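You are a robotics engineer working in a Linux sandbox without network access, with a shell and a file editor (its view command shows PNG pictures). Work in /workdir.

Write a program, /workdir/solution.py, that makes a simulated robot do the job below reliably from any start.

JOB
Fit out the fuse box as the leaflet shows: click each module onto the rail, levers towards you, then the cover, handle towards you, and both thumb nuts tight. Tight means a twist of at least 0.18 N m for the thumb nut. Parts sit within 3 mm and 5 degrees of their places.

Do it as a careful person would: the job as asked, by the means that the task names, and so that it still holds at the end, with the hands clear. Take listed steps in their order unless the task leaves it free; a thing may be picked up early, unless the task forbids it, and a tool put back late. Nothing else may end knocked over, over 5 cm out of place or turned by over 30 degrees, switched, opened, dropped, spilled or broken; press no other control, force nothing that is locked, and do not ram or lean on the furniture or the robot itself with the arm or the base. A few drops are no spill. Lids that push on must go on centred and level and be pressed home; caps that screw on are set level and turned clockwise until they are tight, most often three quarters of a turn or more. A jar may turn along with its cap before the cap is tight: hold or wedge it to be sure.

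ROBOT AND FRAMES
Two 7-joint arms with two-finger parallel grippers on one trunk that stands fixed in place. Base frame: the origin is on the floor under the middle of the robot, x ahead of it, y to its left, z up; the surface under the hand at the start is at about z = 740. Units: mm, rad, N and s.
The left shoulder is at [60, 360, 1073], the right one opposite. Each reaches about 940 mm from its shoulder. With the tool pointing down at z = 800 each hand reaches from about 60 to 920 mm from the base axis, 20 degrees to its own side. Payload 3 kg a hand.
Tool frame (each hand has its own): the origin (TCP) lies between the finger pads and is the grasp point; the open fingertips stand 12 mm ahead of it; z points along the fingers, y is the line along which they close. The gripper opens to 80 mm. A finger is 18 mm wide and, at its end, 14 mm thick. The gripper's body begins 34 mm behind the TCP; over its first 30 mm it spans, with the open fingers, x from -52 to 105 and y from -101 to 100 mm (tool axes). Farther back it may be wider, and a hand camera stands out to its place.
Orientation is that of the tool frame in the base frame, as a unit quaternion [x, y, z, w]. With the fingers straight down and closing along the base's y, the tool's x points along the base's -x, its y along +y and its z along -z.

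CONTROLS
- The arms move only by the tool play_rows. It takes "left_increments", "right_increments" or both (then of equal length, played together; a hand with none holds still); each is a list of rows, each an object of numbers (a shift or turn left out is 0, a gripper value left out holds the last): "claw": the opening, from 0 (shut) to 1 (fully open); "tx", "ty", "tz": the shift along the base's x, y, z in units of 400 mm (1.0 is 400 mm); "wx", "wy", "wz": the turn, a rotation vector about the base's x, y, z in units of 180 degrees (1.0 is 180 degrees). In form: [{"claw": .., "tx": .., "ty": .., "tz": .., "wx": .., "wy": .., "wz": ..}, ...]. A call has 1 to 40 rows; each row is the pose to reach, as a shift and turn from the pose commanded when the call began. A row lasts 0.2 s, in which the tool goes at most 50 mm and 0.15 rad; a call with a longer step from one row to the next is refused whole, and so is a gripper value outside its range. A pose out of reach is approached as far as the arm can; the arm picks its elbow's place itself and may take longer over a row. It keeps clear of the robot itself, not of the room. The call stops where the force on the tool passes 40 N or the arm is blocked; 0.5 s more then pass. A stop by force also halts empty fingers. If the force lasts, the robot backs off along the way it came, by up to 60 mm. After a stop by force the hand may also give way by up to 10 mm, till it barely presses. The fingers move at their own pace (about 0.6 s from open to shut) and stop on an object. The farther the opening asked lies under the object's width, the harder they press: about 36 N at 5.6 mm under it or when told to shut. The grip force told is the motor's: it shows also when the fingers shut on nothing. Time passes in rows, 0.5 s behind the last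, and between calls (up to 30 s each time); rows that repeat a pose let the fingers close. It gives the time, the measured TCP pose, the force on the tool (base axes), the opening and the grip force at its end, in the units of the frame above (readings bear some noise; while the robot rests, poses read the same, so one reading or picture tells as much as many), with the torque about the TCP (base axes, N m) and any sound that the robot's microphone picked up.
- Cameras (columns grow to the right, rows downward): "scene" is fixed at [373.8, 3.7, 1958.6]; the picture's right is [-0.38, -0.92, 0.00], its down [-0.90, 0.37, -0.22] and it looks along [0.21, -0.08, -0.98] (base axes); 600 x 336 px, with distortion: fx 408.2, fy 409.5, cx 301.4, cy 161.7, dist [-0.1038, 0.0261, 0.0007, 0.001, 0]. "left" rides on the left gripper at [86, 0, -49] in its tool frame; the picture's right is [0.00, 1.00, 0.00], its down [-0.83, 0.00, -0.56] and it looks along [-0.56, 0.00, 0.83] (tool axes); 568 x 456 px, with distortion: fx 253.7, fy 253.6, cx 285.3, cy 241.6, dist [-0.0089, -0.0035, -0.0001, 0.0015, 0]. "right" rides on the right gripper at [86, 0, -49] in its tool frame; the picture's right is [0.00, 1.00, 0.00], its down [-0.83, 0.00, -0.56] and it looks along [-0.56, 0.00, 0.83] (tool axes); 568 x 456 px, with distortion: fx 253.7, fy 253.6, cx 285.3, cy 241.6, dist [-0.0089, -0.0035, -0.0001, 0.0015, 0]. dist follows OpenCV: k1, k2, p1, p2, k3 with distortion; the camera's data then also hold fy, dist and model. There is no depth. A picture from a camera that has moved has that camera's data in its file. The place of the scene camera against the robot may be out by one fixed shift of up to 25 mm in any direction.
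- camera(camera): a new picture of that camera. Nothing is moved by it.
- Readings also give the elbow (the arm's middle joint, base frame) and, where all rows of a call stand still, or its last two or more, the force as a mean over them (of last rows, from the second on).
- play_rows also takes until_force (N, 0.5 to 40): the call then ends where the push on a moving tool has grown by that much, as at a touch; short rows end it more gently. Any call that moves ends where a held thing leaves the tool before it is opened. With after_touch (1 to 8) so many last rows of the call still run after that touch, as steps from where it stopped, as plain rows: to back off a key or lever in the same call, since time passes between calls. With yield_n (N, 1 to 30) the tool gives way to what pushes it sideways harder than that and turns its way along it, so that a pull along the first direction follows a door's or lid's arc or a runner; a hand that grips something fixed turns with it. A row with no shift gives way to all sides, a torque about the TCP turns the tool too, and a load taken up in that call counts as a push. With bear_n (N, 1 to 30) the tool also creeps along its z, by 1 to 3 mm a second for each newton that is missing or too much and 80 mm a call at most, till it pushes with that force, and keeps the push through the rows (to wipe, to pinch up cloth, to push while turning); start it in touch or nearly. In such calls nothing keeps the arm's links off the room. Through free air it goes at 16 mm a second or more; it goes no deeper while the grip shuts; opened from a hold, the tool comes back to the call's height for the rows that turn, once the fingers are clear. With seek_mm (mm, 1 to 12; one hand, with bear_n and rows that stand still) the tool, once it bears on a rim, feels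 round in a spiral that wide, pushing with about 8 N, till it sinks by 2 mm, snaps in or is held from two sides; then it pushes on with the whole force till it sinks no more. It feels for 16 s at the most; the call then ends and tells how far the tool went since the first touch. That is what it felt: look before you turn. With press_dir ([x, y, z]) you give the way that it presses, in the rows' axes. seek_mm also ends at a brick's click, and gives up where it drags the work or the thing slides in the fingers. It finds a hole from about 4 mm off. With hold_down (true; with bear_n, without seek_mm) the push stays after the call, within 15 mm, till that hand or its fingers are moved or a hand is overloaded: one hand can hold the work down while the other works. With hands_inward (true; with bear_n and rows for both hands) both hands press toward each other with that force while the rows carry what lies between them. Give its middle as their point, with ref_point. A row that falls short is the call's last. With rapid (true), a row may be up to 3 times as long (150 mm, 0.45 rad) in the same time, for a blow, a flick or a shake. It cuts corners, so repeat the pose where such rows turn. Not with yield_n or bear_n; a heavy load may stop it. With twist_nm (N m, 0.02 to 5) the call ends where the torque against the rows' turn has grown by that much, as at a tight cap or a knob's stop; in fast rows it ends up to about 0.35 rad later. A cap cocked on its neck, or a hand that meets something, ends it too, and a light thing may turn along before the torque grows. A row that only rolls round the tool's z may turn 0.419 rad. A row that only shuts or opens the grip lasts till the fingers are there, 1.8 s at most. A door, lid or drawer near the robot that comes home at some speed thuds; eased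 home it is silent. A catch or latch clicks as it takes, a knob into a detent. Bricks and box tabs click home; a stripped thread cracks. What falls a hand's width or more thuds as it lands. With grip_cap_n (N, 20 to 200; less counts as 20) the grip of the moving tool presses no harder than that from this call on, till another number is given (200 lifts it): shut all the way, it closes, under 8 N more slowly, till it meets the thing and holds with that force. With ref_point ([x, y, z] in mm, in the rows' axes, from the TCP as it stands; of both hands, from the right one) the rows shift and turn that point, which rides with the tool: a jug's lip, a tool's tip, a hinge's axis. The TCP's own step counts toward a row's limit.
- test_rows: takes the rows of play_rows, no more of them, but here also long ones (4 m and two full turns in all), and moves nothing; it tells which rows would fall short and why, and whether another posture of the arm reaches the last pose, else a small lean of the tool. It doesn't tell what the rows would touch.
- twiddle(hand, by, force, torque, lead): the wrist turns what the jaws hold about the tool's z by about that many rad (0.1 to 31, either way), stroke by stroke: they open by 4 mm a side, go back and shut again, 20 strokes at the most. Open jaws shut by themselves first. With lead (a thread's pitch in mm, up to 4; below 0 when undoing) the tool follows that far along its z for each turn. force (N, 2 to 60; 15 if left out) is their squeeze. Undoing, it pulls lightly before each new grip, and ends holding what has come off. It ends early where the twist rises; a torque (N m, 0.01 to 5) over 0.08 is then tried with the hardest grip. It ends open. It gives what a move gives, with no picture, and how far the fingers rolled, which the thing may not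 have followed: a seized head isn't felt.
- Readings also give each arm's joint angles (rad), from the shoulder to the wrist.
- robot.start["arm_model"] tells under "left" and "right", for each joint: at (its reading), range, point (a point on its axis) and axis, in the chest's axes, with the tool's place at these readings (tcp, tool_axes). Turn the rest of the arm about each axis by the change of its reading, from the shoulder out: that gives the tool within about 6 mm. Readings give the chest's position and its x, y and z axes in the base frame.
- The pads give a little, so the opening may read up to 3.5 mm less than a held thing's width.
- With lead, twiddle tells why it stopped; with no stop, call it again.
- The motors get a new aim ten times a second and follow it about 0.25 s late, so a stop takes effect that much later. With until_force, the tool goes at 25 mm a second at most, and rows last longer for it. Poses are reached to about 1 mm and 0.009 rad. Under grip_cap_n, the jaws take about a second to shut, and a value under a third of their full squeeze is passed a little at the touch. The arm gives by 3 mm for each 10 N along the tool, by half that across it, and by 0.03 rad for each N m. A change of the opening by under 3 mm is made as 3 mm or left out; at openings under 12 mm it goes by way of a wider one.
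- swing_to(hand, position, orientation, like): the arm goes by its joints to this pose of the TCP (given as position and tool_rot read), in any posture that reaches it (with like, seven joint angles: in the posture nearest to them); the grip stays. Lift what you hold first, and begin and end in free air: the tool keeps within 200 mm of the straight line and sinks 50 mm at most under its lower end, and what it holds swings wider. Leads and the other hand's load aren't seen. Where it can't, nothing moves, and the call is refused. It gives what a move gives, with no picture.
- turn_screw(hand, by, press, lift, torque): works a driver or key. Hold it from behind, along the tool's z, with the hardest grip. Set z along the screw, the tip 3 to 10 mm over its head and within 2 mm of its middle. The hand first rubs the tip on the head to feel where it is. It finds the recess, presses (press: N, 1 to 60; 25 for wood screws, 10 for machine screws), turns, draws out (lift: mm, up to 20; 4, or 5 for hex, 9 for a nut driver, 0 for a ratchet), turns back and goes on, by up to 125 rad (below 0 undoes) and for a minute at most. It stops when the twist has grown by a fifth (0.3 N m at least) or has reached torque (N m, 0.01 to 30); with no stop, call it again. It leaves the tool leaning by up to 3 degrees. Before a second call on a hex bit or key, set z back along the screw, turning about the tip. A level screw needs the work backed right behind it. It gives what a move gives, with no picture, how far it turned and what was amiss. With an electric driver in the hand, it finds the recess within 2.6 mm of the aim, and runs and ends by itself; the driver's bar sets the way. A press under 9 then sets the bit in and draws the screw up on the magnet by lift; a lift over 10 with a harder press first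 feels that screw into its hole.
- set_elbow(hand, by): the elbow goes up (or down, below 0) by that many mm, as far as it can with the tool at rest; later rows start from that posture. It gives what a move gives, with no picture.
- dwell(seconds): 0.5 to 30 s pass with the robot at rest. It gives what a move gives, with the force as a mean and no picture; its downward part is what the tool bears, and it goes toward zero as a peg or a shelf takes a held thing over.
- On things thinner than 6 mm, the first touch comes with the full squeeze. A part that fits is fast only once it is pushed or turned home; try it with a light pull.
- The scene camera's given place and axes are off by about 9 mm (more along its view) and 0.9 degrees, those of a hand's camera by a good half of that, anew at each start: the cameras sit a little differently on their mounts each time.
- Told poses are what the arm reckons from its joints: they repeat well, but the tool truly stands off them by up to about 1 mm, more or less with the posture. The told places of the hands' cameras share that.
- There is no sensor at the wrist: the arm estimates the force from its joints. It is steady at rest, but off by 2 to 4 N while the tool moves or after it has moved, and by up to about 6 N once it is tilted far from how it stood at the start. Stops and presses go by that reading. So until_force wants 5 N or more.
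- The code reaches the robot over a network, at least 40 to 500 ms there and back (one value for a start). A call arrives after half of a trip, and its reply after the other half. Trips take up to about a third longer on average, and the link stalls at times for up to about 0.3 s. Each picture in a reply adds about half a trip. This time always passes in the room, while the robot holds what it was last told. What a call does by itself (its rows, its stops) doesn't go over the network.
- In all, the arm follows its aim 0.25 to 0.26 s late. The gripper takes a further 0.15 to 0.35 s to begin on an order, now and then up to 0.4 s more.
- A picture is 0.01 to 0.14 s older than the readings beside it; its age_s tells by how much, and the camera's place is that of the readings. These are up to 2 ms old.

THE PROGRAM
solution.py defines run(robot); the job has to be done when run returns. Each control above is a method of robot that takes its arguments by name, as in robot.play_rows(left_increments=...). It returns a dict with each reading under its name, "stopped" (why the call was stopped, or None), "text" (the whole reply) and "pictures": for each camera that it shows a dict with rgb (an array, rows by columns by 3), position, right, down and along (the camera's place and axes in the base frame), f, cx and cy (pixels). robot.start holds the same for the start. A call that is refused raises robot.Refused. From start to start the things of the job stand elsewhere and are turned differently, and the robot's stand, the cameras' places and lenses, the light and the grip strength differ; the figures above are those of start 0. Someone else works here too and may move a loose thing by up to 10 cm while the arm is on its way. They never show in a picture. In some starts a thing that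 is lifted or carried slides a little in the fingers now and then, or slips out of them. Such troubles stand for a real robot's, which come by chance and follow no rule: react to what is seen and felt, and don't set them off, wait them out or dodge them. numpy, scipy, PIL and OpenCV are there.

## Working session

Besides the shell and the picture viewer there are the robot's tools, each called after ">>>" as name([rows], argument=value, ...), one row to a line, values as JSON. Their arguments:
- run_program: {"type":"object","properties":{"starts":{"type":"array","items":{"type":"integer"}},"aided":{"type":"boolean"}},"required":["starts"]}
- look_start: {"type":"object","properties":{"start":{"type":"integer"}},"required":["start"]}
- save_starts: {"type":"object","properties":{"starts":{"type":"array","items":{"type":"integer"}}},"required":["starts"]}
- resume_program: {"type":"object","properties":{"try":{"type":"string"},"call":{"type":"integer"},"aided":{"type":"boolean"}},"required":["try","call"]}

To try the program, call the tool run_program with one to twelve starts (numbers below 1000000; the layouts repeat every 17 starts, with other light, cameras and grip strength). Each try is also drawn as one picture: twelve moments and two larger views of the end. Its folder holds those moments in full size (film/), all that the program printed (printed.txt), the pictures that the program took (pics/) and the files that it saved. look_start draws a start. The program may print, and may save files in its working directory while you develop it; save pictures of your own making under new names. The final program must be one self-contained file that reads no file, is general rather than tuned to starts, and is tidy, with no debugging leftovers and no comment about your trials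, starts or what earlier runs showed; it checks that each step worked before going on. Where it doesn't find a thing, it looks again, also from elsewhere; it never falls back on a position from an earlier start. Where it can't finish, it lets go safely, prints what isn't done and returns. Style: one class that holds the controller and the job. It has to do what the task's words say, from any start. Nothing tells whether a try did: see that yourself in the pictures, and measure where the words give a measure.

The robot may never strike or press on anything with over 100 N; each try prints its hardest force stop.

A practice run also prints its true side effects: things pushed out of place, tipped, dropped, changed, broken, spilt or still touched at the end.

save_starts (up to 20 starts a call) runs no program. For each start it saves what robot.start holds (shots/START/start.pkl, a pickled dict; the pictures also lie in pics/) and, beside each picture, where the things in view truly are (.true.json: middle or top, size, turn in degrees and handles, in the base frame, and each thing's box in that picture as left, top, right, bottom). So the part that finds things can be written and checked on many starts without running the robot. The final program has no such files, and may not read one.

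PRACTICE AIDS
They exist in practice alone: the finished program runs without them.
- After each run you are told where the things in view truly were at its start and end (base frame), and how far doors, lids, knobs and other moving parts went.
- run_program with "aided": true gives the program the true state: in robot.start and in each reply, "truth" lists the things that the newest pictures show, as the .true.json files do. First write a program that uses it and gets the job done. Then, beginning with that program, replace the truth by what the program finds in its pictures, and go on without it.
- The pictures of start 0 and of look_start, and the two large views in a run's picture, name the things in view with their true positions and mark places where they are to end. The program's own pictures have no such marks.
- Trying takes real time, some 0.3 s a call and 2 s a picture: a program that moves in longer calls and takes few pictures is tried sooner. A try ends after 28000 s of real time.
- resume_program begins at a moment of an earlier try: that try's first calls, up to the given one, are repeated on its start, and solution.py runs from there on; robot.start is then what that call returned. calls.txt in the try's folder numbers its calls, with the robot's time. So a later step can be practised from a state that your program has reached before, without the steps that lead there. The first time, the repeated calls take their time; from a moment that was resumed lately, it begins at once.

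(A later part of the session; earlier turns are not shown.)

```bash
cd /workdir; sed -n 1,340p src/c_job.py
```

```text
    def look(self):
        picture = self.order("camera", camera=self.hand)["pictures"][self.hand]
        view = self.view_of(self.hand, picture, self.readings)
        if DEBUG: dump(self, view)
        return view

    def tour(self, variation):
        """Views of the whole bench from both hands, taken up to this far from the usual stations."""
        views = []
        for hand in sorted(SIDE, key=lambda hand: hand != self.hand):
            self.use(hand)
            for x, y, z, yaw, lean in STATIONS[hand]:
                dx, dy, dz = self.random.uniform(-variation, variation, 3)
                self.travel(pose(x - abs(dx), y + dy, z - abs(dz), yaw, 180 + lean), claw=80)
                views.append(self.look())
        return views

    def note_fitted(self):
        self.where.update({name: self.where["case"] @ at for name, at in self.fitted.items()})

    def identify(self, views, levels):
        """Keeps what still lies where it was noted and searches these views for all the rest:
        first what is large or colourful, then the pockets of the holder, last what is plain."""
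        for name in [name for name in self.where if name not in self.fitted]:
            self.search(name, views, [self.where[name]], levels=())
        if "case" in self.where or self.search("case", views):
            self.note_fitted()
        holder_known = "holder" in self.where
        for name in ("leaflet", "holder", "cover", "purple", "blue", "orange", "yellow", "green", "red"):
            if name not in self.where:
                self.search(name, views, levels=levels if name in HOMES else (0,))
        if not holder_known:
            self.search("holder", views)
        for heights in ((), levels):
            for name in ("red", "grey", *HOMES):
                if name not in self.where:
                    self.search(name, views, levels=heights)

    def survey(self, needed):
        """Looks the bench over, again and from elsewhere until the needed things are found."""
        for attempt in range(3):
            views = self.tour(30 * attempt)
            first = self.bench is None
            if first:
                self.learn_bench(views)
                if not self.calibrate(views):
                    self.bench, self.mount = None, {}
                    continue
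            for levels in ((0,), (6, 20, 35), (50, 68, 85)):
                self.identify(views, levels)
                if first and levels == (0,):
                    self.refine_mounts(views)
                if self.where.keys() >= set(needed):
                    self.unsure = False
                    return True
            if attempt == 0:  # one part may have been taken for another
                self.where = {name: at for name, at in self.where.items() if name in (*self.fitted, "case", "leaflet")}
        return False

    def slides(self, view):
        """Poses to which the held part may have slid and swung along the pads, as the picture's edges suggest."""
        name, held = self.load.name, inv(self.load.grip)
        ridges = edge_maps(view.image)
        shifts = np.mgrid[-12:12.1:1.2, :1, -5:20:1.2].reshape(3, -1).T
        to_camera = inv(self.eye(view)) @ view.tool
        swing = 110 / norm(carry(held, MODELS[name].corners), axis=1).max()
        found = []
        for pitch in swing * np.arange(-13, 14):
            self.where[name] = view.tool @ pose(pitch=pitch) @ held
            edges = self.match_edges(view, name, 2)
            if edges:
                seen = carry(to_camera, carry(pose(pitch=pitch) @ held, edges.points) + shifts[:, None])
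                u, v = np.clip(np.rint(project(view.lens, seen)), 0, np.array(view.image.shape[1::-1]) - 1).astype(int).T
                ways = np.rint(np.arctan2(*edges.across.T[::-1]) / np.pi * len(ridges)).astype(int) % len(ridges)
                scores = (ridges[ways[:, None], v, u] - 0.4).sum(0)
                found += [(scores[i], np.r_[shifts[i], pitch / swing]) for i in np.argsort(-scores)[:12]]
        picks = []
        for _, slide in sorted(found, key=lambda each: -each[0]):
            if len(picks) < 10 and all(norm(slide - other) > 3 for other in picks):
                picks.append(slide)
        return [view.tool @ pose(*slide[:3], pitch=slide[3] * swing) @ held for slide in picks]

    def measure_grip(self, view):
        """Finds how the held part sits in the fingers. A slide has to fit clearly better than none."""
        name, axes = self.load.name, view.tool[:3, :3]
        expected, trials = self.where[name], []
        for count, rough in enumerate([expected, expected, *self.slides(view)]):
            slack = 2 if count else 0.4
            self.where[name] = rough
            self.fit([view], {name: (rough, axes, [slack, 0.4, slack, 0.005, slack / 40, 0.005])}, (5, 3, 2))
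            edges = self.match_edges(view, name, 2)
            if edges:
                score = np.sum(np.exp(-edges.miss ** 2) - 0.25) - 5 * np.log1p(misfit(name, expected, self.where[name]))
                trials.append((score, support([edges]), self.where[name]))
        score, edges, self.where[name] = max(trials, key=lambda trial: trial[0], default=(0, 0, expected))
        if DEBUG: print("    grip", name, round(edges, 2), [round(t[0]) for t in trials], offset(inv(view.tool) @ self.where[name], inv(view.tool) @ expected) * [1, 1, 1, 57, 57, 57])
        if edges < 0.35:
            self.where[name] = expected
            raise Setback(f"the {name} isn't seen in the fingers")
        self.load.grip = inv(self.where[name]) @ view.tool

    def measure_case(self, view):
        """Finds the case, by its own edges and those of the modules on its rail, as this very view shows it."""
        expected = self.where["case"]
        prior = levelled(nudged(expected, (TABLE - expected[2, 3]) * UP)), np.eye(3), [1, 1, 0.5, 0.001, 0.001, 0.004]
        pieces = {"case": np.eye(4), **{name: at for name, at in self.fitted.items() if name in MODULES}}
        for span in (4, 3, 2):
            matches = [m for name in pieces for m in [self.match_edges(view, name, span)] if m]
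            for m in matches:
                m.name, m.points = "case", carry(pieces[m.name], m.points)
            self.adjust(matches, {"case": prior}, span / 4)
            self.note_fitted()
        if DEBUG: print("    case", round(support(matches), 2), sum(m.bold.sum() for m in matches), self.where["case"][:3, 3], round(heading(self.where["case"][:3, 0]), 2))
        if support(matches) < 0.3:
            self.where["case"] = expected
            self.note_fitted()
            raise Setback("the case isn't where it was")

    # ------------------------------------------------------------------------- moving

    def order(self, control, **arguments):
        """Calls one of the robot's controls and keeps its readings. A refusal counts as a stop."""
        try:
            reply = getattr(self.robot, control)(**arguments)
        except self.robot.Refused as refusal:
            reply = {**self.robot.dwell(seconds=0.5), "stopped": str(refusal)}
        self.readings = {**self.readings, **reply}
        if self.load:
            self.where[self.load.name] = self.tool() @ inv(self.load.grip)
        return self.readings

    def reading(self, name):
        return np.asarray(self.readings[f"{self.hand}_{name}"], float)

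    def tool(self):
        return frame(Rotation.from_quat(self.reading("tool_rot")).as_matrix(), self.reading("position"))

    def rows(self, poses, start, claw=None):
        rows = [dict(zip(("tx", "ty", "tz", "wx", "wy", "wz"), (offset(at, start) / ([400] * 3 + [np.pi] * 3)).tolist()))
                for at in poses]
        return {self.hand + "_increments": [row if claw is None else {**row, "claw": claw / 80} for row in rows]}

    def holding(self):
        return -5 < self.reading("grip_width") - self.load.width < 4

    def check_load(self):
        if self.load and not self.holding():
            raise Setback(f"the {self.load.name} has slipped out")

    def check_arrival(self, end, stopped):
        if stopped or norm(offset(self.tool(), end)[:3]) > 20:
            raise Setback(f"the {self.hand} hand didn't get through: {stopped or 'out of reach'}")

    def play(self, poses, claw=None, **options):
        """Takes the tool through these poses, one for each row. Returns why it was stopped, if it was."""
        start = self.tool()
        for first in range(0, len(poses), 40):
            stopped = self.order("play_rows", **self.rows(poses[first:first + 40], start, claw), **options)["stopped"]
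            if DEBUG: trace_move(self, poses[min(first + 39, len(poses) - 1)], options)
            self.check_load()
            if stopped:
                return stopped
            start = poses[min(first + 40, len(poses)) - 1]
        return None

    def move(self, *stops, claw=None, step=45):
        """Goes through free air, straight from stop to stop."""
        stopped = self.play(course([self.tool(), *stops], min(step, 35) if self.load else step, 0.14), claw)
        self.check_arrival(stops[-1], stopped)

    def headroom(self, tool):
        """How far the hand at this pose, and its load, stay from the things known and from the bench's clutter."""
        bodies = [(hand_model(80), tool)] + ([(MODELS[self.load.name], tool @ inv(self.load.grip))] if self.load else [])
        others = self.others(self.load and self.load.name)
        return min(min(self.room(model, at, others)[0], underside(model, at) - TABLE - 85) for model, at in bodies)

    def swing(self, end, angles, splits=2):
        """Goes by the joints to a pose with these joint angles; by a higher way where the direct one is close."""
        arm, line = self.arms[self.hand], np.linspace(self.reading("joint angles"), angles, 13)
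        tools = linkage(arm, line)[0]
        room = np.array([self.headroom(tool) for tool in tools])
        if room.min() < min(room[0], room[-1], 20) - 5:
            by_way_of = nudged(tools[room.argmin()], 70 * UP - 40 * AHEAD)
            (there,), (strain,) = solve_arm(arm, by_way_of, line[[room.argmin()]])
            if DEBUG: print("    via", room.round(), by_way_of[:3, 3], strain)
            if splits and np.isfinite(strain):
                self.swing(by_way_of, there, splits - 1)
                return self.swing(end, angles, splits - 1)
            if room.min() < min(room[0], room[-1], 0):
                raise Setback(f"there is no free way for the {self.hand} hand")
        stopped = self.order("swing_to", hand=self.hand, position=end[:3, 3].tolist(), like=angles.tolist(),
                             orientation=Rotation.from_matrix(end[:3, :3]).as_quat().tolist())["stopped"]
        if DEBUG: trace_move(self, end, f"swing {angles} got {self.reading('joint angles')}")
        self.check_load()
        self.check_arrival(end, stopped)

    def travel(self, *stops, claw=None):
        """Goes up, across and down to the first of these poses, in a posture that leads on to the others."""
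        start, top = self.tool(), raised(stops[0])
        if raised(start)[2, 3] > start[2, 3] + 10 or claw and abs(claw - self.reading("grip_width")) > 2:
            self.play(course([start, raised(start)], 35, 0.14), claw)
        angles, strain = joints_along(self.arms[self.hand], [top, *stops])
        if np.isfinite(strain):
            self.swing(top, angles)
        if np.isinf(strain) or len(stops) > 1 and not self.within_reach(*stops):
            self.shunned += [(self.hand, at) for at in stops]
            raise Setback(f"the {self.hand} hand can't reach there")
        if top[2, 3] > stops[0][2, 3] + 1:
            self.move(stops[0])

    def feel_to(self, *stops, step=5):
        """Goes slowly from stop to stop, or to a touch on the way; returns how far short it ends."""
        for _ in range(5):
            before = self.tool()
            stopped = self.play(course([before, *stops], step, 0.05), until_force=8)
            short, stops = norm(offset(stops[-1], self.tool())[:3]), stops[-1:]
            if not stopped or short < 1 or norm(offset(self.tool(), before)[:3]) < 1.5:
                break
        return short

    def jaws(self, opening):
        self.play([self.tool()] * 2, opening)

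    def use(self, hand):
        """Makes this the hand at work, after the other one has gone aside."""
        if self.hand not in (None, hand):
            self.park()
        self.hand = hand

    def park(self):
        self.travel(pose(400, 560 * SIDE[self.hand], 1050, pitch=180), claw=80)

    def within_reach(self, *stops):
        """Whether the arm, as it stands, can go straight along these poses."""
        text = self.robot.test_rows(**self.rows(course([self.tool(), *stops], 45, 0.14)[-40:], self.tool()))["text"]
        if DEBUG and "short" in text: print("    test_rows:", [line[:300] for line in text.split("\n") if "short" in line])
        return "fall short" not in text

    # ----------------------------------------------------------------------- planning

    def others(self, name):
        return [other for other in self.where if other != name]

    def loose(self, name):
        return [other for other in self.others(name) if other in HOMES and other not in self.fitted]

    def rest_places(self, name):
        """Poses in which a part could be put down on the bench: away from other things, and well within reach."""
        spots = np.mgrid[330:720:30, -520:521:40, TABLE:TABLE + 1].reshape(3, -1).T
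        room = np.full(len(spots), 140.0)
        for other in self.others(name):
            local = carry(inv(self.where[other]), spots)
            outside = local - np.clip(local, *MODELS[other].bounds)
            room = np.minimum(room, norm(outside[:, np.abs(self.where[other][2, :3]) < 0.9], axis=1))
        merit = room - norm((spots[:, :2] - [500, 0]) * [1, 0.5], axis=1) / 4 - 1000 * ~self.on_bench(spots, 70)
        places = []
        for _ in range(9):
            spot = spots[merit.argmax()]
            merit[norm(spots - spot, axis=1) < 85] = -np.inf
            for rest, yaw in itertools.product(MODELS[name].rests[:5], range(0, 360, 45)):
                at = pose(yaw=yaw) @ rest
                places.append(nudged(at, spot - middle(name, at) * [1, 1, 0] - lowest(name, at) * UP))
        return places

    def clearance(self, name, at, grasp):
        """How much room the other things leave the hand to take or leave a part at this pose."""
        tool, others = at @ grasp.grip, self.others(name)
        top, back, _ = (at[:3, 3] - tool[:3, 3] for at in approach(tool))
        way_in = [top, back + 40 * UP, back, back / 2, 0 * back]
        return min(self.room(hand_model(grasp.opening, berth=3), tool, others, way_in).min(),
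                   self.room(hand_model(grasp.width, berth=3), tool, others, np.outer((0, 15, 45), UP)).min())

    def awkwardness(self, hand, tools):
        """The effort of these tool poses, and more for those that are like one that didn't work out."""
        return effort(hand, tools) + sum(6 * similar(tools, at) for which, at in self.shunned if which == hand)

    def hold_costs(self, places, holds):
        """The tool pose and the cost of each hold (columns) at each place of a part (rows), on a bare bench."""
        hands = np.array([hand for hand, _ in holds])
        openings = np.array([grasp.opening for _, grasp in holds])
        tools = places[:, None] @ np.array([grasp.grip for _, grasp in holds])
        cost = np.tile([grasp.toll + 0.1 * (hand != self.hand) for hand, grasp in holds], (len(places), 1))
        for hand in SIDE:
            cost[:, hands == hand] += self.awkwardness(hand, tools[:, hands == hand])
        for opening in set(openings):
            same = openings == opening
            cost[:, same] += tightness(underside(hand_model(opening, berth=3), tools[:, same]) - TABLE)
        return tools, cost

    def route(self, name, direct):
        """Plans how a part gets home, if need be by way of the bench and the other hand. Returns the
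        first leg: the hand, its grasp and the pose to take the part to. None if there is no way."""
        if not self.load and self.room(MODELS[name], self.where[name], self.loose(name), [10 * UP, 30 * UP]).min() < -2:
            return None
        homes = [self.where["case"] @ HOMES[name] @ turn for turn in ALIKE[name]]
        places = np.array([self.where[name], *homes, *self.rest_places(name)])
        is_home = (np.arange(len(places)) > 0) & (np.arange(len(places)) <= len(homes))
        holds = [(self.hand, self.load)] * bool(self.load) + [(hand, grasp) for hand in SIDE for grasp in grasps_of(name)]
        hands = np.array([hand for hand, _ in holds])
        tools, cost = self.hold_costs(places, holds)
        cost += norm(places[:, :2, 3] - homes[0][:2, 3], axis=1)[:, None] / 2000
        cost[is_home] += np.where([grasp.final for _, grasp in holds], (lean_of(tools[is_home]) / 10) ** 2, np.inf)
        weighed, tested = set(), set()
        if self.load:
            cost[0], cost[0, 0] = np.inf, 0
            weighed, tested = {(0, 0)}, {(0, 0)}
        for _ in range(3000):
            chain = cheapest_chain(cost, is_home, direct)
            if chain is None or len(tested) > 100:
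                break
            fresh = set(chain) - weighed
            for place, hold in fresh:
                if place > len(homes) and self.room(MODELS[name], places[place], self.others(name))[0] < 15:
                    cost[place] = np.inf
                cost[place, hold] += tightness(self.clearance(name, places[place], holds[hold][1]))
            weighed |= fresh
            if fresh:
                continue
            untested = set(chain) - tested
            for place, hold in untested:
                strain = joints_along(self.arms[hands[hold]], approach(tools[place, hold]))[1]
                cost[similar(tools, tools[place, hold]) & (hands == hands[hold])] += min(max(strain - 0.5, 0), 3)
                cost[place, hold] += 0 if np.isfinite(strain) else np.inf
            tested |= untested
            if not untested:
                if DEBUG: trace_plan(self, name, chain, places, holds, tools, cost, (len(weighed), len(tested)))
                place, hold = chain[1]
                return Record(hand=holds[hold][0], grasp=holds[hold][1], place=places[place],
                              turn=ALIKE[name][place - 1] if is_home[place] else None)
        return None

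    def presses(self, name):
        """Hands and tool poses with which the fingertips can press on a part that lies flat, the easiest first."""
        at, fingers = self.where[name], hand_model(12, berth=3)
        tools = [pose(*carry(at, spot), yaw, 180 + lean) @ pose(9 * np.sign(lean), 0, -12)
                 for spot, facing in SPOTS[name] if at[2, :3] @ facing > 0.85
                 for yaw in range(0, 360, 20) for lean in range(-60, 61, 15)]
        ways = sorted(((self.awkwardness(hand, tool), hand, tool) for hand in SIDE for tool in tools), key=lambda way: way[0])
        return [(hand, tool) for cost, hand, tool in ways if np.isfinite(cost) and underside(fingers, tool) > TABLE + 3
```

```bash
cd /workdir; sed -n 340,700p src/c_job.py
```

```text
        return [(hand, tool) for cost, hand, tool in ways if np.isfinite(cost) and underside(fingers, tool) > TABLE + 3
                and self.room(fingers, tool, self.others(name), np.outer((0, 30, 80, 160), UP)).min() > 2]

    def best_to_take(self, name, shifts, tolls):
        """Which of these shifts, each with its toll, brings a part to where it is easiest to take."""
        places = shifted(self.where[name], shifts)
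        holds = [(hand, grasp) for hand in SIDE for grasp in grasps_of(name)]
        cost = self.hold_costs(places, holds)[1] + tolls[:, None]
        best, least = None, np.inf
        for place, hold in zip(*np.unravel_index(np.argsort(cost, None)[:8000], cost.shape)):
            if cost[place, hold] >= least:
                break
            total = cost[place, hold] + tightness(self.clearance(name, places[place], holds[hold][1]) - 6)
            if total < least:
                best, least = place, total
        return best

    def drags(self, name):
        """Plans a path on which a part slides to where it can be taken. Returns ways to begin it, the
        longest first: the hand, its pose with the fingertips on the part, and the shifts to go through."""
        at, others, presses = self.where[name], self.others(name), self.presses(name)[:40]
        cells = 20.0 * np.mgrid[-13:14, -13:14, :1].reshape(3, -1).T
        gaps = np.array([self.room(MODELS[name], at, [other], cells) for other in others])
        free = (gaps > np.minimum(gaps[:, [len(cells) // 2]], 3) - 0.5).all(0) & self.on_bench(middle(name, at) + cells, 50)
        free[len(cells) // 2] = True
        cells, room = cells[free], gaps.min(0)[free].clip(0)
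        start = norm(cells, axis=1).argmin()
        serves = np.array([np.isfinite(effort(hand, shifted(tool, cells)))
                           & (self.room(hand_model(12, berth=3), tool, others, cells) > 2) for hand, tool in presses])
        steps = norm(cells[:, None] - cells, axis=2)
        lengths, before = dijkstra(steps * (steps < 30) * (1 + 5 / (room + 2)) * np.where(serves.any(0), 1, 5),
                                   indices=start, return_predecessors=True)
        path = [self.best_to_take(name, cells, np.where(lengths > 0, lengths / 60, np.inf))]
        if path[0] is None:
            return []
        while before[path[0]] != start:
            path.insert(0, before[path[0]])
        ways = [(hand, tool, cells[path[:np.cumprod(serve[path]).sum()]]) for (hand, tool), serve in zip(presses, serves)]
        return sorted((way for way in ways if len(way[2])), key=lambda way: -len(way[2]))

    # ----------------------------------------------------------------------- handling

    def lies_as_noted(self, name):
        """Looks at a part from where the hand is and notes its pose anew; returns whether that is about the same."""
        noted = self.where[name]
        if not self.search(name, [self.look()], [noted], middle(name, noted), {0, round(lowest(name, noted) - TABLE)}):
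            raise Setback(f"the {name} isn't where it was")
        moved = misfit(name, noted, self.where[name])
        self.unsure |= moved > 25
        return moved < 8

    def pick(self, name, grasp):
        """Closes in on a part, looking twice, and lifts it. Leaves it alone if it doesn't lie as planned."""
        self.travel(*approach(self.where[name] @ grasp.grip), claw=grasp.opening)
        if not self.lies_as_noted(name):
            return
        self.move(self.where[name] @ grasp.grip @ pose(z=-45), step=30)
        if not self.lies_as_noted(name):
            return
        at = self.where[name] @ grasp.grip
        if self.feel_to(at @ pose(z=-35), at) > 3:
            self.shunned.append((self.hand, at))
            raise Setback(f"something is in the way of the {name}")
        self.jaws(0)
        x, _, z, _, pitch, _ = offset(inv(at) @ self.tool(), np.eye(4))
        self.load = Record(**{**vars(grasp), "name": name, "grip": grasp.grip @ pose(x, 0, z, pitch=np.degrees(pitch))})
        if not self.holding():
            self.shunned.append((self.hand, at))
            raise Setback(f"the fingers have missed the {name}")
        self.play(course([self.tool(), nudged(self.tool(), 30 * UP)], 8, 0.1))
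        self.move(raised(self.tool()))

    def let_go(self):
        """Opens the fingers and draws them back."""
        opening, self.load = self.load.opening, None
        self.jaws(opening)
        self.move(nudged(self.tool() @ pose(z=-45), 8 * UP), step=15)

    def set_down(self, place):
        """Stands the held part on the bench, unless it turns out to sit otherwise in the fingers."""
        name, planned = self.load.name, place @ self.load.grip
        self.travel(nudged(planned, 40 * UP), planned)
        self.measure_grip(self.look())
        at, fingers = place @ self.load.grip, hand_model(self.load.opening, berth=3)
        if misfit(name, place, planned @ inv(self.load.grip)) > 6 and underside(fingers, at) < TABLE:
            return
        self.feel_to(nudged(at, 25 * UP), nudged(at, -12 * UP), step=2.5)
        if self.tool()[2, 3] > at[2, 3] + 6:
            self.shunned.append((self.hand, at))
            raise Setback(f"something is in the way where the {name} was to stand")
        self.let_go()
        self.where[name] = place

    def lay_down(self):
        """Lowers the held part, just as it hangs, onto a free spot of the bench."""
        name = self.load.name
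        spot = max((middle(name, at) for at in self.rest_places(name)), key=lambda spot: spot[1] * SIDE[self.hand] > 0)
        self.travel(nudged(raised(self.tool()), (spot - middle(name, self.where[name])) * [1, 1, 0]))
        self.feel_to(nudged(self.tool(), (TABLE - self.tool()[2, 3]) * UP))
        self.let_go()
        self.unsure = True

    def drag(self, name):
        """Slides a part under the fingertips towards where it can be taken. Returns whether there was a way to try."""
        for hand, tool, shifts in self.drags(name)[:12]:
            stops = [raised(tool), tool, *shifted(tool, shifts)]
            if np.isinf(joints_along(self.arms[hand], stops)[1]):
                continue
            self.use(hand)
            if DEBUG: print("  drag", name, hand, tool[:3, 3], "lean", lean_of(tool), posture(hand, tool), shifts[:, :2].tolist())
            held = inv(self.where[name]) @ tool
            self.travel(*stops, claw=12)
            if self.lies_as_noted(name):
                tool = self.where[name] @ held
                self.move(nudged(tool, 20 * UP), step=30)
                self.feel_to(nudged(tool, -6 * UP), step=2.5)
                path = course(shifted(self.tool(), [0 * UP, *shifts]), 8, 0.1)
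                self.play([self.tool()] * 3 + path, bear_n=8, press_dir=[0, 0, -1])
                self.move(nudged(self.tool(), 25 * UP), step=8)
                self.move(raised(self.tool()), claw=80)
                self.where[name] = nudged(self.where[name], shifts[-1])
                self.lies_as_noted(name)
            return True
        return False

    # ------------------------------------------------------------------------ fitting

    def aim(self, turn, shift):
        """The tool pose at which the held part stands that far, in the case's axes, from its home."""
        return self.where["case"] @ pose(*shift) @ HOMES[self.load.name] @ turn @ self.load.grip

    def line_up(self, turn, shift):
        """Brings the held part to that offset from its home, measuring it and the case in one picture."""
        for _ in range(3):
            self.move(self.aim(turn, shift), step=15)
            view = self.look()
            self.measure_grip(view)
            self.measure_case(view)
            if misfit(self.load.name, self.where[self.load.name], self.aim(turn, shift) @ inv(self.load.grip)) < 4:
                return

    def has_slid(self):
        """Whether a new picture fails to show the held part where it was last measured."""
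        edges = self.match_edges(self.look(), self.load.name, 2)
        if DEBUG: print("    still", edges and round(support([edges]), 2))
        return edges is None or support([edges]) < 0.42

    def press_home(self, seat):
        """Presses the held module down in small steps, holding the hand over its seat. Returns whether it clicked."""
        strain = np.zeros(6)
        for _ in range(18):
            depth = self.tool()[2, 3] - seat[2, 3]
            target = nudged(seat, (depth - 3) * UP)
            stopped = self.play([target] * 2)
            clicked = "snap" in self.readings["text"]
            if stopped:
                return clicked
            strain += offset(target, self.tool())
            if clicked or depth > 5 and self.reading("force")[2] > 26:
                break
        if DEBUG: print("    pressed", round(self.tool()[2, 3] - seat[2, 3], 2), clicked)
        strain *= np.clip((self.reading("force")[2] + 1) / max(1.6 * -strain[2], 1), 0, 1)  # never so far as to pull
        self.play([nudged(self.tool(), -strain[:3], -strain[3:])] * 2)
        return clicked

    def click_in(self, name, turn):
        """Brings the held module down beside its neighbour, closes up to it and clicks it onto the rail."""
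        beside = [MODULES[other][0] - MODULES[name][0] for other in self.fitted]
        aside = 2.5 * (any(-40 < y < 0 for y in beside) - any(0 < y < 40 for y in beside))
        self.travel(self.aim(turn, (0, aside, 90)), self.aim(turn, (0, 0, 0)))
        for attempt, forward in enumerate((0, 0, -0.8, 0.8)):
            self.line_up(turn, (0, aside, 90))
            free = self.feel_to(self.aim(turn, (0, aside, 82)), self.aim(turn, (0, aside, 14))) < 4
            if free and (attempt > 1 or not self.has_slid()):
                self.move(self.aim(turn, (forward, 0, 12)), self.aim(turn, (forward, 0, 8)), step=3)
                if self.press_home(self.aim(turn, (forward, 0, 0))):
                    return
            self.move(nudged(self.tool(), 12 * UP), step=4)
        raise Setback(f"the {name} doesn't click in")

    def put_on(self, turn):
        """Lowers the held cover over the modules and the studs."""
        self.travel(self.aim(turn, (0, 0, 70)), self.aim(turn, (0, 0, 0)))
        for attempt in range(4):
            self.line_up(turn, (0, 0, 45))
            seat = self.aim(turn, (0, 0, 0))
            if self.feel_to(nudged(seat, 38 * UP), nudged(seat, -3 * UP), step=2.5) > 5:
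                self.play([self.tool()] * 10, bear_n=10, **({"seek_mm": 3} if attempt else {"yield_n": 2}))
            if DEBUG: print("    cover depth", round(self.tool()[2, 3] - seat[2, 3], 2))
            if self.tool()[2, 3] - seat[2, 3] < 2:
                self.play([nudged(self.tool(), 0.5 * max(self.reading("force")[2] - 2, 0) * UP)] * 2)
                return
            self.move(nudged(self.tool(), 20 * UP), step=5)
        raise Setback("the cover doesn't go on")

    def twiddle(self, turn):
        """Turns the nut between the fingers by that many rad; returns why that ended early, if it did."""
        stopped = self.order("twiddle", hand=self.hand, by=turn, force=15, torque=NUT_TORQUE, lead=turn / abs(turn))["stopped"]
        if DEBUG: trace_move(self, self.tool(), "twiddle")
        return stopped or ""

    def run_down(self, seat):
        """Turns the nut down until it is tight; returns whether it is so on the cover. If not, undoes it."""
        for count in range(1, 13):
            tight = "torque asked for" in self.twiddle(7)
            depth = self.tool()[2, 3] - seat[2, 3]
            if tight and depth < 2.5:
                return True
            if tight or depth < -5:
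                break
        for _ in range(count + 1):
            if self.twiddle(-7) and self.holding():
                break
        return False

    def screw_on(self, name, turn):
        """Sets the held nut on its stud and screws it tight."""
        self.travel(self.aim(turn, (0, 0, 45)), self.aim(turn, (0, 0, 0)))
        for attempt in range(4):
            self.line_up(turn, (0, 0, 22))
            seat = self.aim(turn, (0, 0, 0))
            self.feel_to(nudged(seat, 16 * UP), nudged(seat, 3 * UP), step=2)
            self.play([self.tool()] * 6, **({"bear_n": 10, "seek_mm": 3} if attempt > 1 else {"bear_n": 6}))
            if DEBUG: print("    nut depth", round(self.tool()[2, 3] - seat[2, 3], 2))
            if self.tool()[2, 3] - seat[2, 3] < 9 and self.run_down(seat):
                return
            self.move(nudged(self.tool(), 12 * UP), step=4)
        raise Setback(f"the {name} doesn't screw on")

    def install(self, name, turn):
        """Fits the held part, lets go of it and checks in a picture that it sits in its place."""
        if name in MODULES:
            self.click_in(name, turn)
        elif name in NUTS:
            self.screw_on(name, turn)
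        else:
            self.put_on(turn)
        self.let_go()
        view = self.look()
        self.measure_case(view)
        self.where[name] = home = self.where["case"] @ HOMES[name] @ turn
        edges = support(self.fit([view], {name: (home, np.eye(3), [1, 1, 0.5, 0.01, 0.01, 0.01])}, (6, 4, 3, 2)))
        if DEBUG: print("    seated", name, round(edges, 2), offset(self.where[name], home) * [1, 1, 1, 57, 57, 57])
        if edges < 0.45 or norm(middle(name, self.where[name]) - middle(name, home)) > 2.8:
            raise Setback(f"the {name} doesn't sit in its place")
        self.where[name], self.fitted[name] = home, HOMES[name] @ turn

    # ------------------------------------------------------------------------ the job

    def back_off(self):
        """After a setback: gets the hand up into free air, with its load if it still has one."""
        for _ in range(3):
            if self.load and not self.holding():
                self.load = None
            back = self.tool() if self.load else self.tool() @ pose(z=-40)
            try:
                return self.move(back, raised(back), step=15)
            except Setback as trouble:
                print(f"Setback: {trouble}.")

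    def bring(self, name, only_aside=False):
        """Takes a part home, leg by leg, or only out of the way. Returns whether that is done."""
        direct, setbacks, drags = not only_aside, 0, 0
        for _ in range(30):
            try:
                if not self.load and (self.unsure or not {"case", name} <= set(self.where)) and not self.survey(["case", name]):
                    return False
                leg = self.route(name, direct)
                if leg is None and self.load:
                    self.lay_down()
                elif leg is None:
                    drags += 1
                    if drags > 6 or not self.drag(name):
                        return False
                elif not self.load:
                    self.use(leg.hand)
                    self.pick(name, leg.grasp)
                elif leg.turn is not None:
                    self.install(name, leg.turn)
                    return True
                else:
                    self.set_down(leg.place)
                    if only_aside and not self.load:
                        return True
                    direct = direct or not self.load
            except Setback as trouble:
                print(f"Setback: {trouble}.")
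                self.back_off()
                self.unsure, setbacks, direct = True, setbacks + 1, not (self.load or only_aside)
                if setbacks > 7:
                    break
        return False

    def fit_part(self, name):
        """Brings a part home; where there is no way to it, clears away loose parts that lie close by."""
        cleared = set()
        while not self.bring(name):
            self.unsure = True
            if self.load or name not in self.where:
                return False
            gaps = {other: self.room(MODELS[name], self.where[name], [other])[0]
                    for other in self.loose(name) if other not in cleared}
            if min(gaps.values(), default=np.inf) > 80:
                return False
            nearest = min(gaps, key=gaps.get)
            cleared.add(nearest)
            if not self.bring(nearest, only_aside=True) and self.load:
                return False
        return True

    def persist(self, step):
        """Takes a step again after a setback, three times at the most."""
        for _ in range(3):
            try:
                return step()
            except Setback as trouble:
                print(f"Setback: {trouble}.")
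                self.back_off()

    def begin(self):
        for hand in SIDE:
            self.use(hand)
        self.survey(["case", *HOMES])

    def finish(self):
        if self.load:
            self.lay_down()
        self.park()

    def run(self):
        self.persist(self.begin)
        for name in HOMES:
            if DEBUG: print("==", name, self.readings["time_s"])
            if not (self.fit_part(name) or self.fit_part(name)):
                break
        self.persist(self.finish)
        missing = [name for name in HOMES if name not in self.fitted]
        print(f"Not fitted: {', '.join(missing)}." if missing else "The fuse box is fitted out.")


def run(robot):
    FuseBoxJob(robot).run()
```

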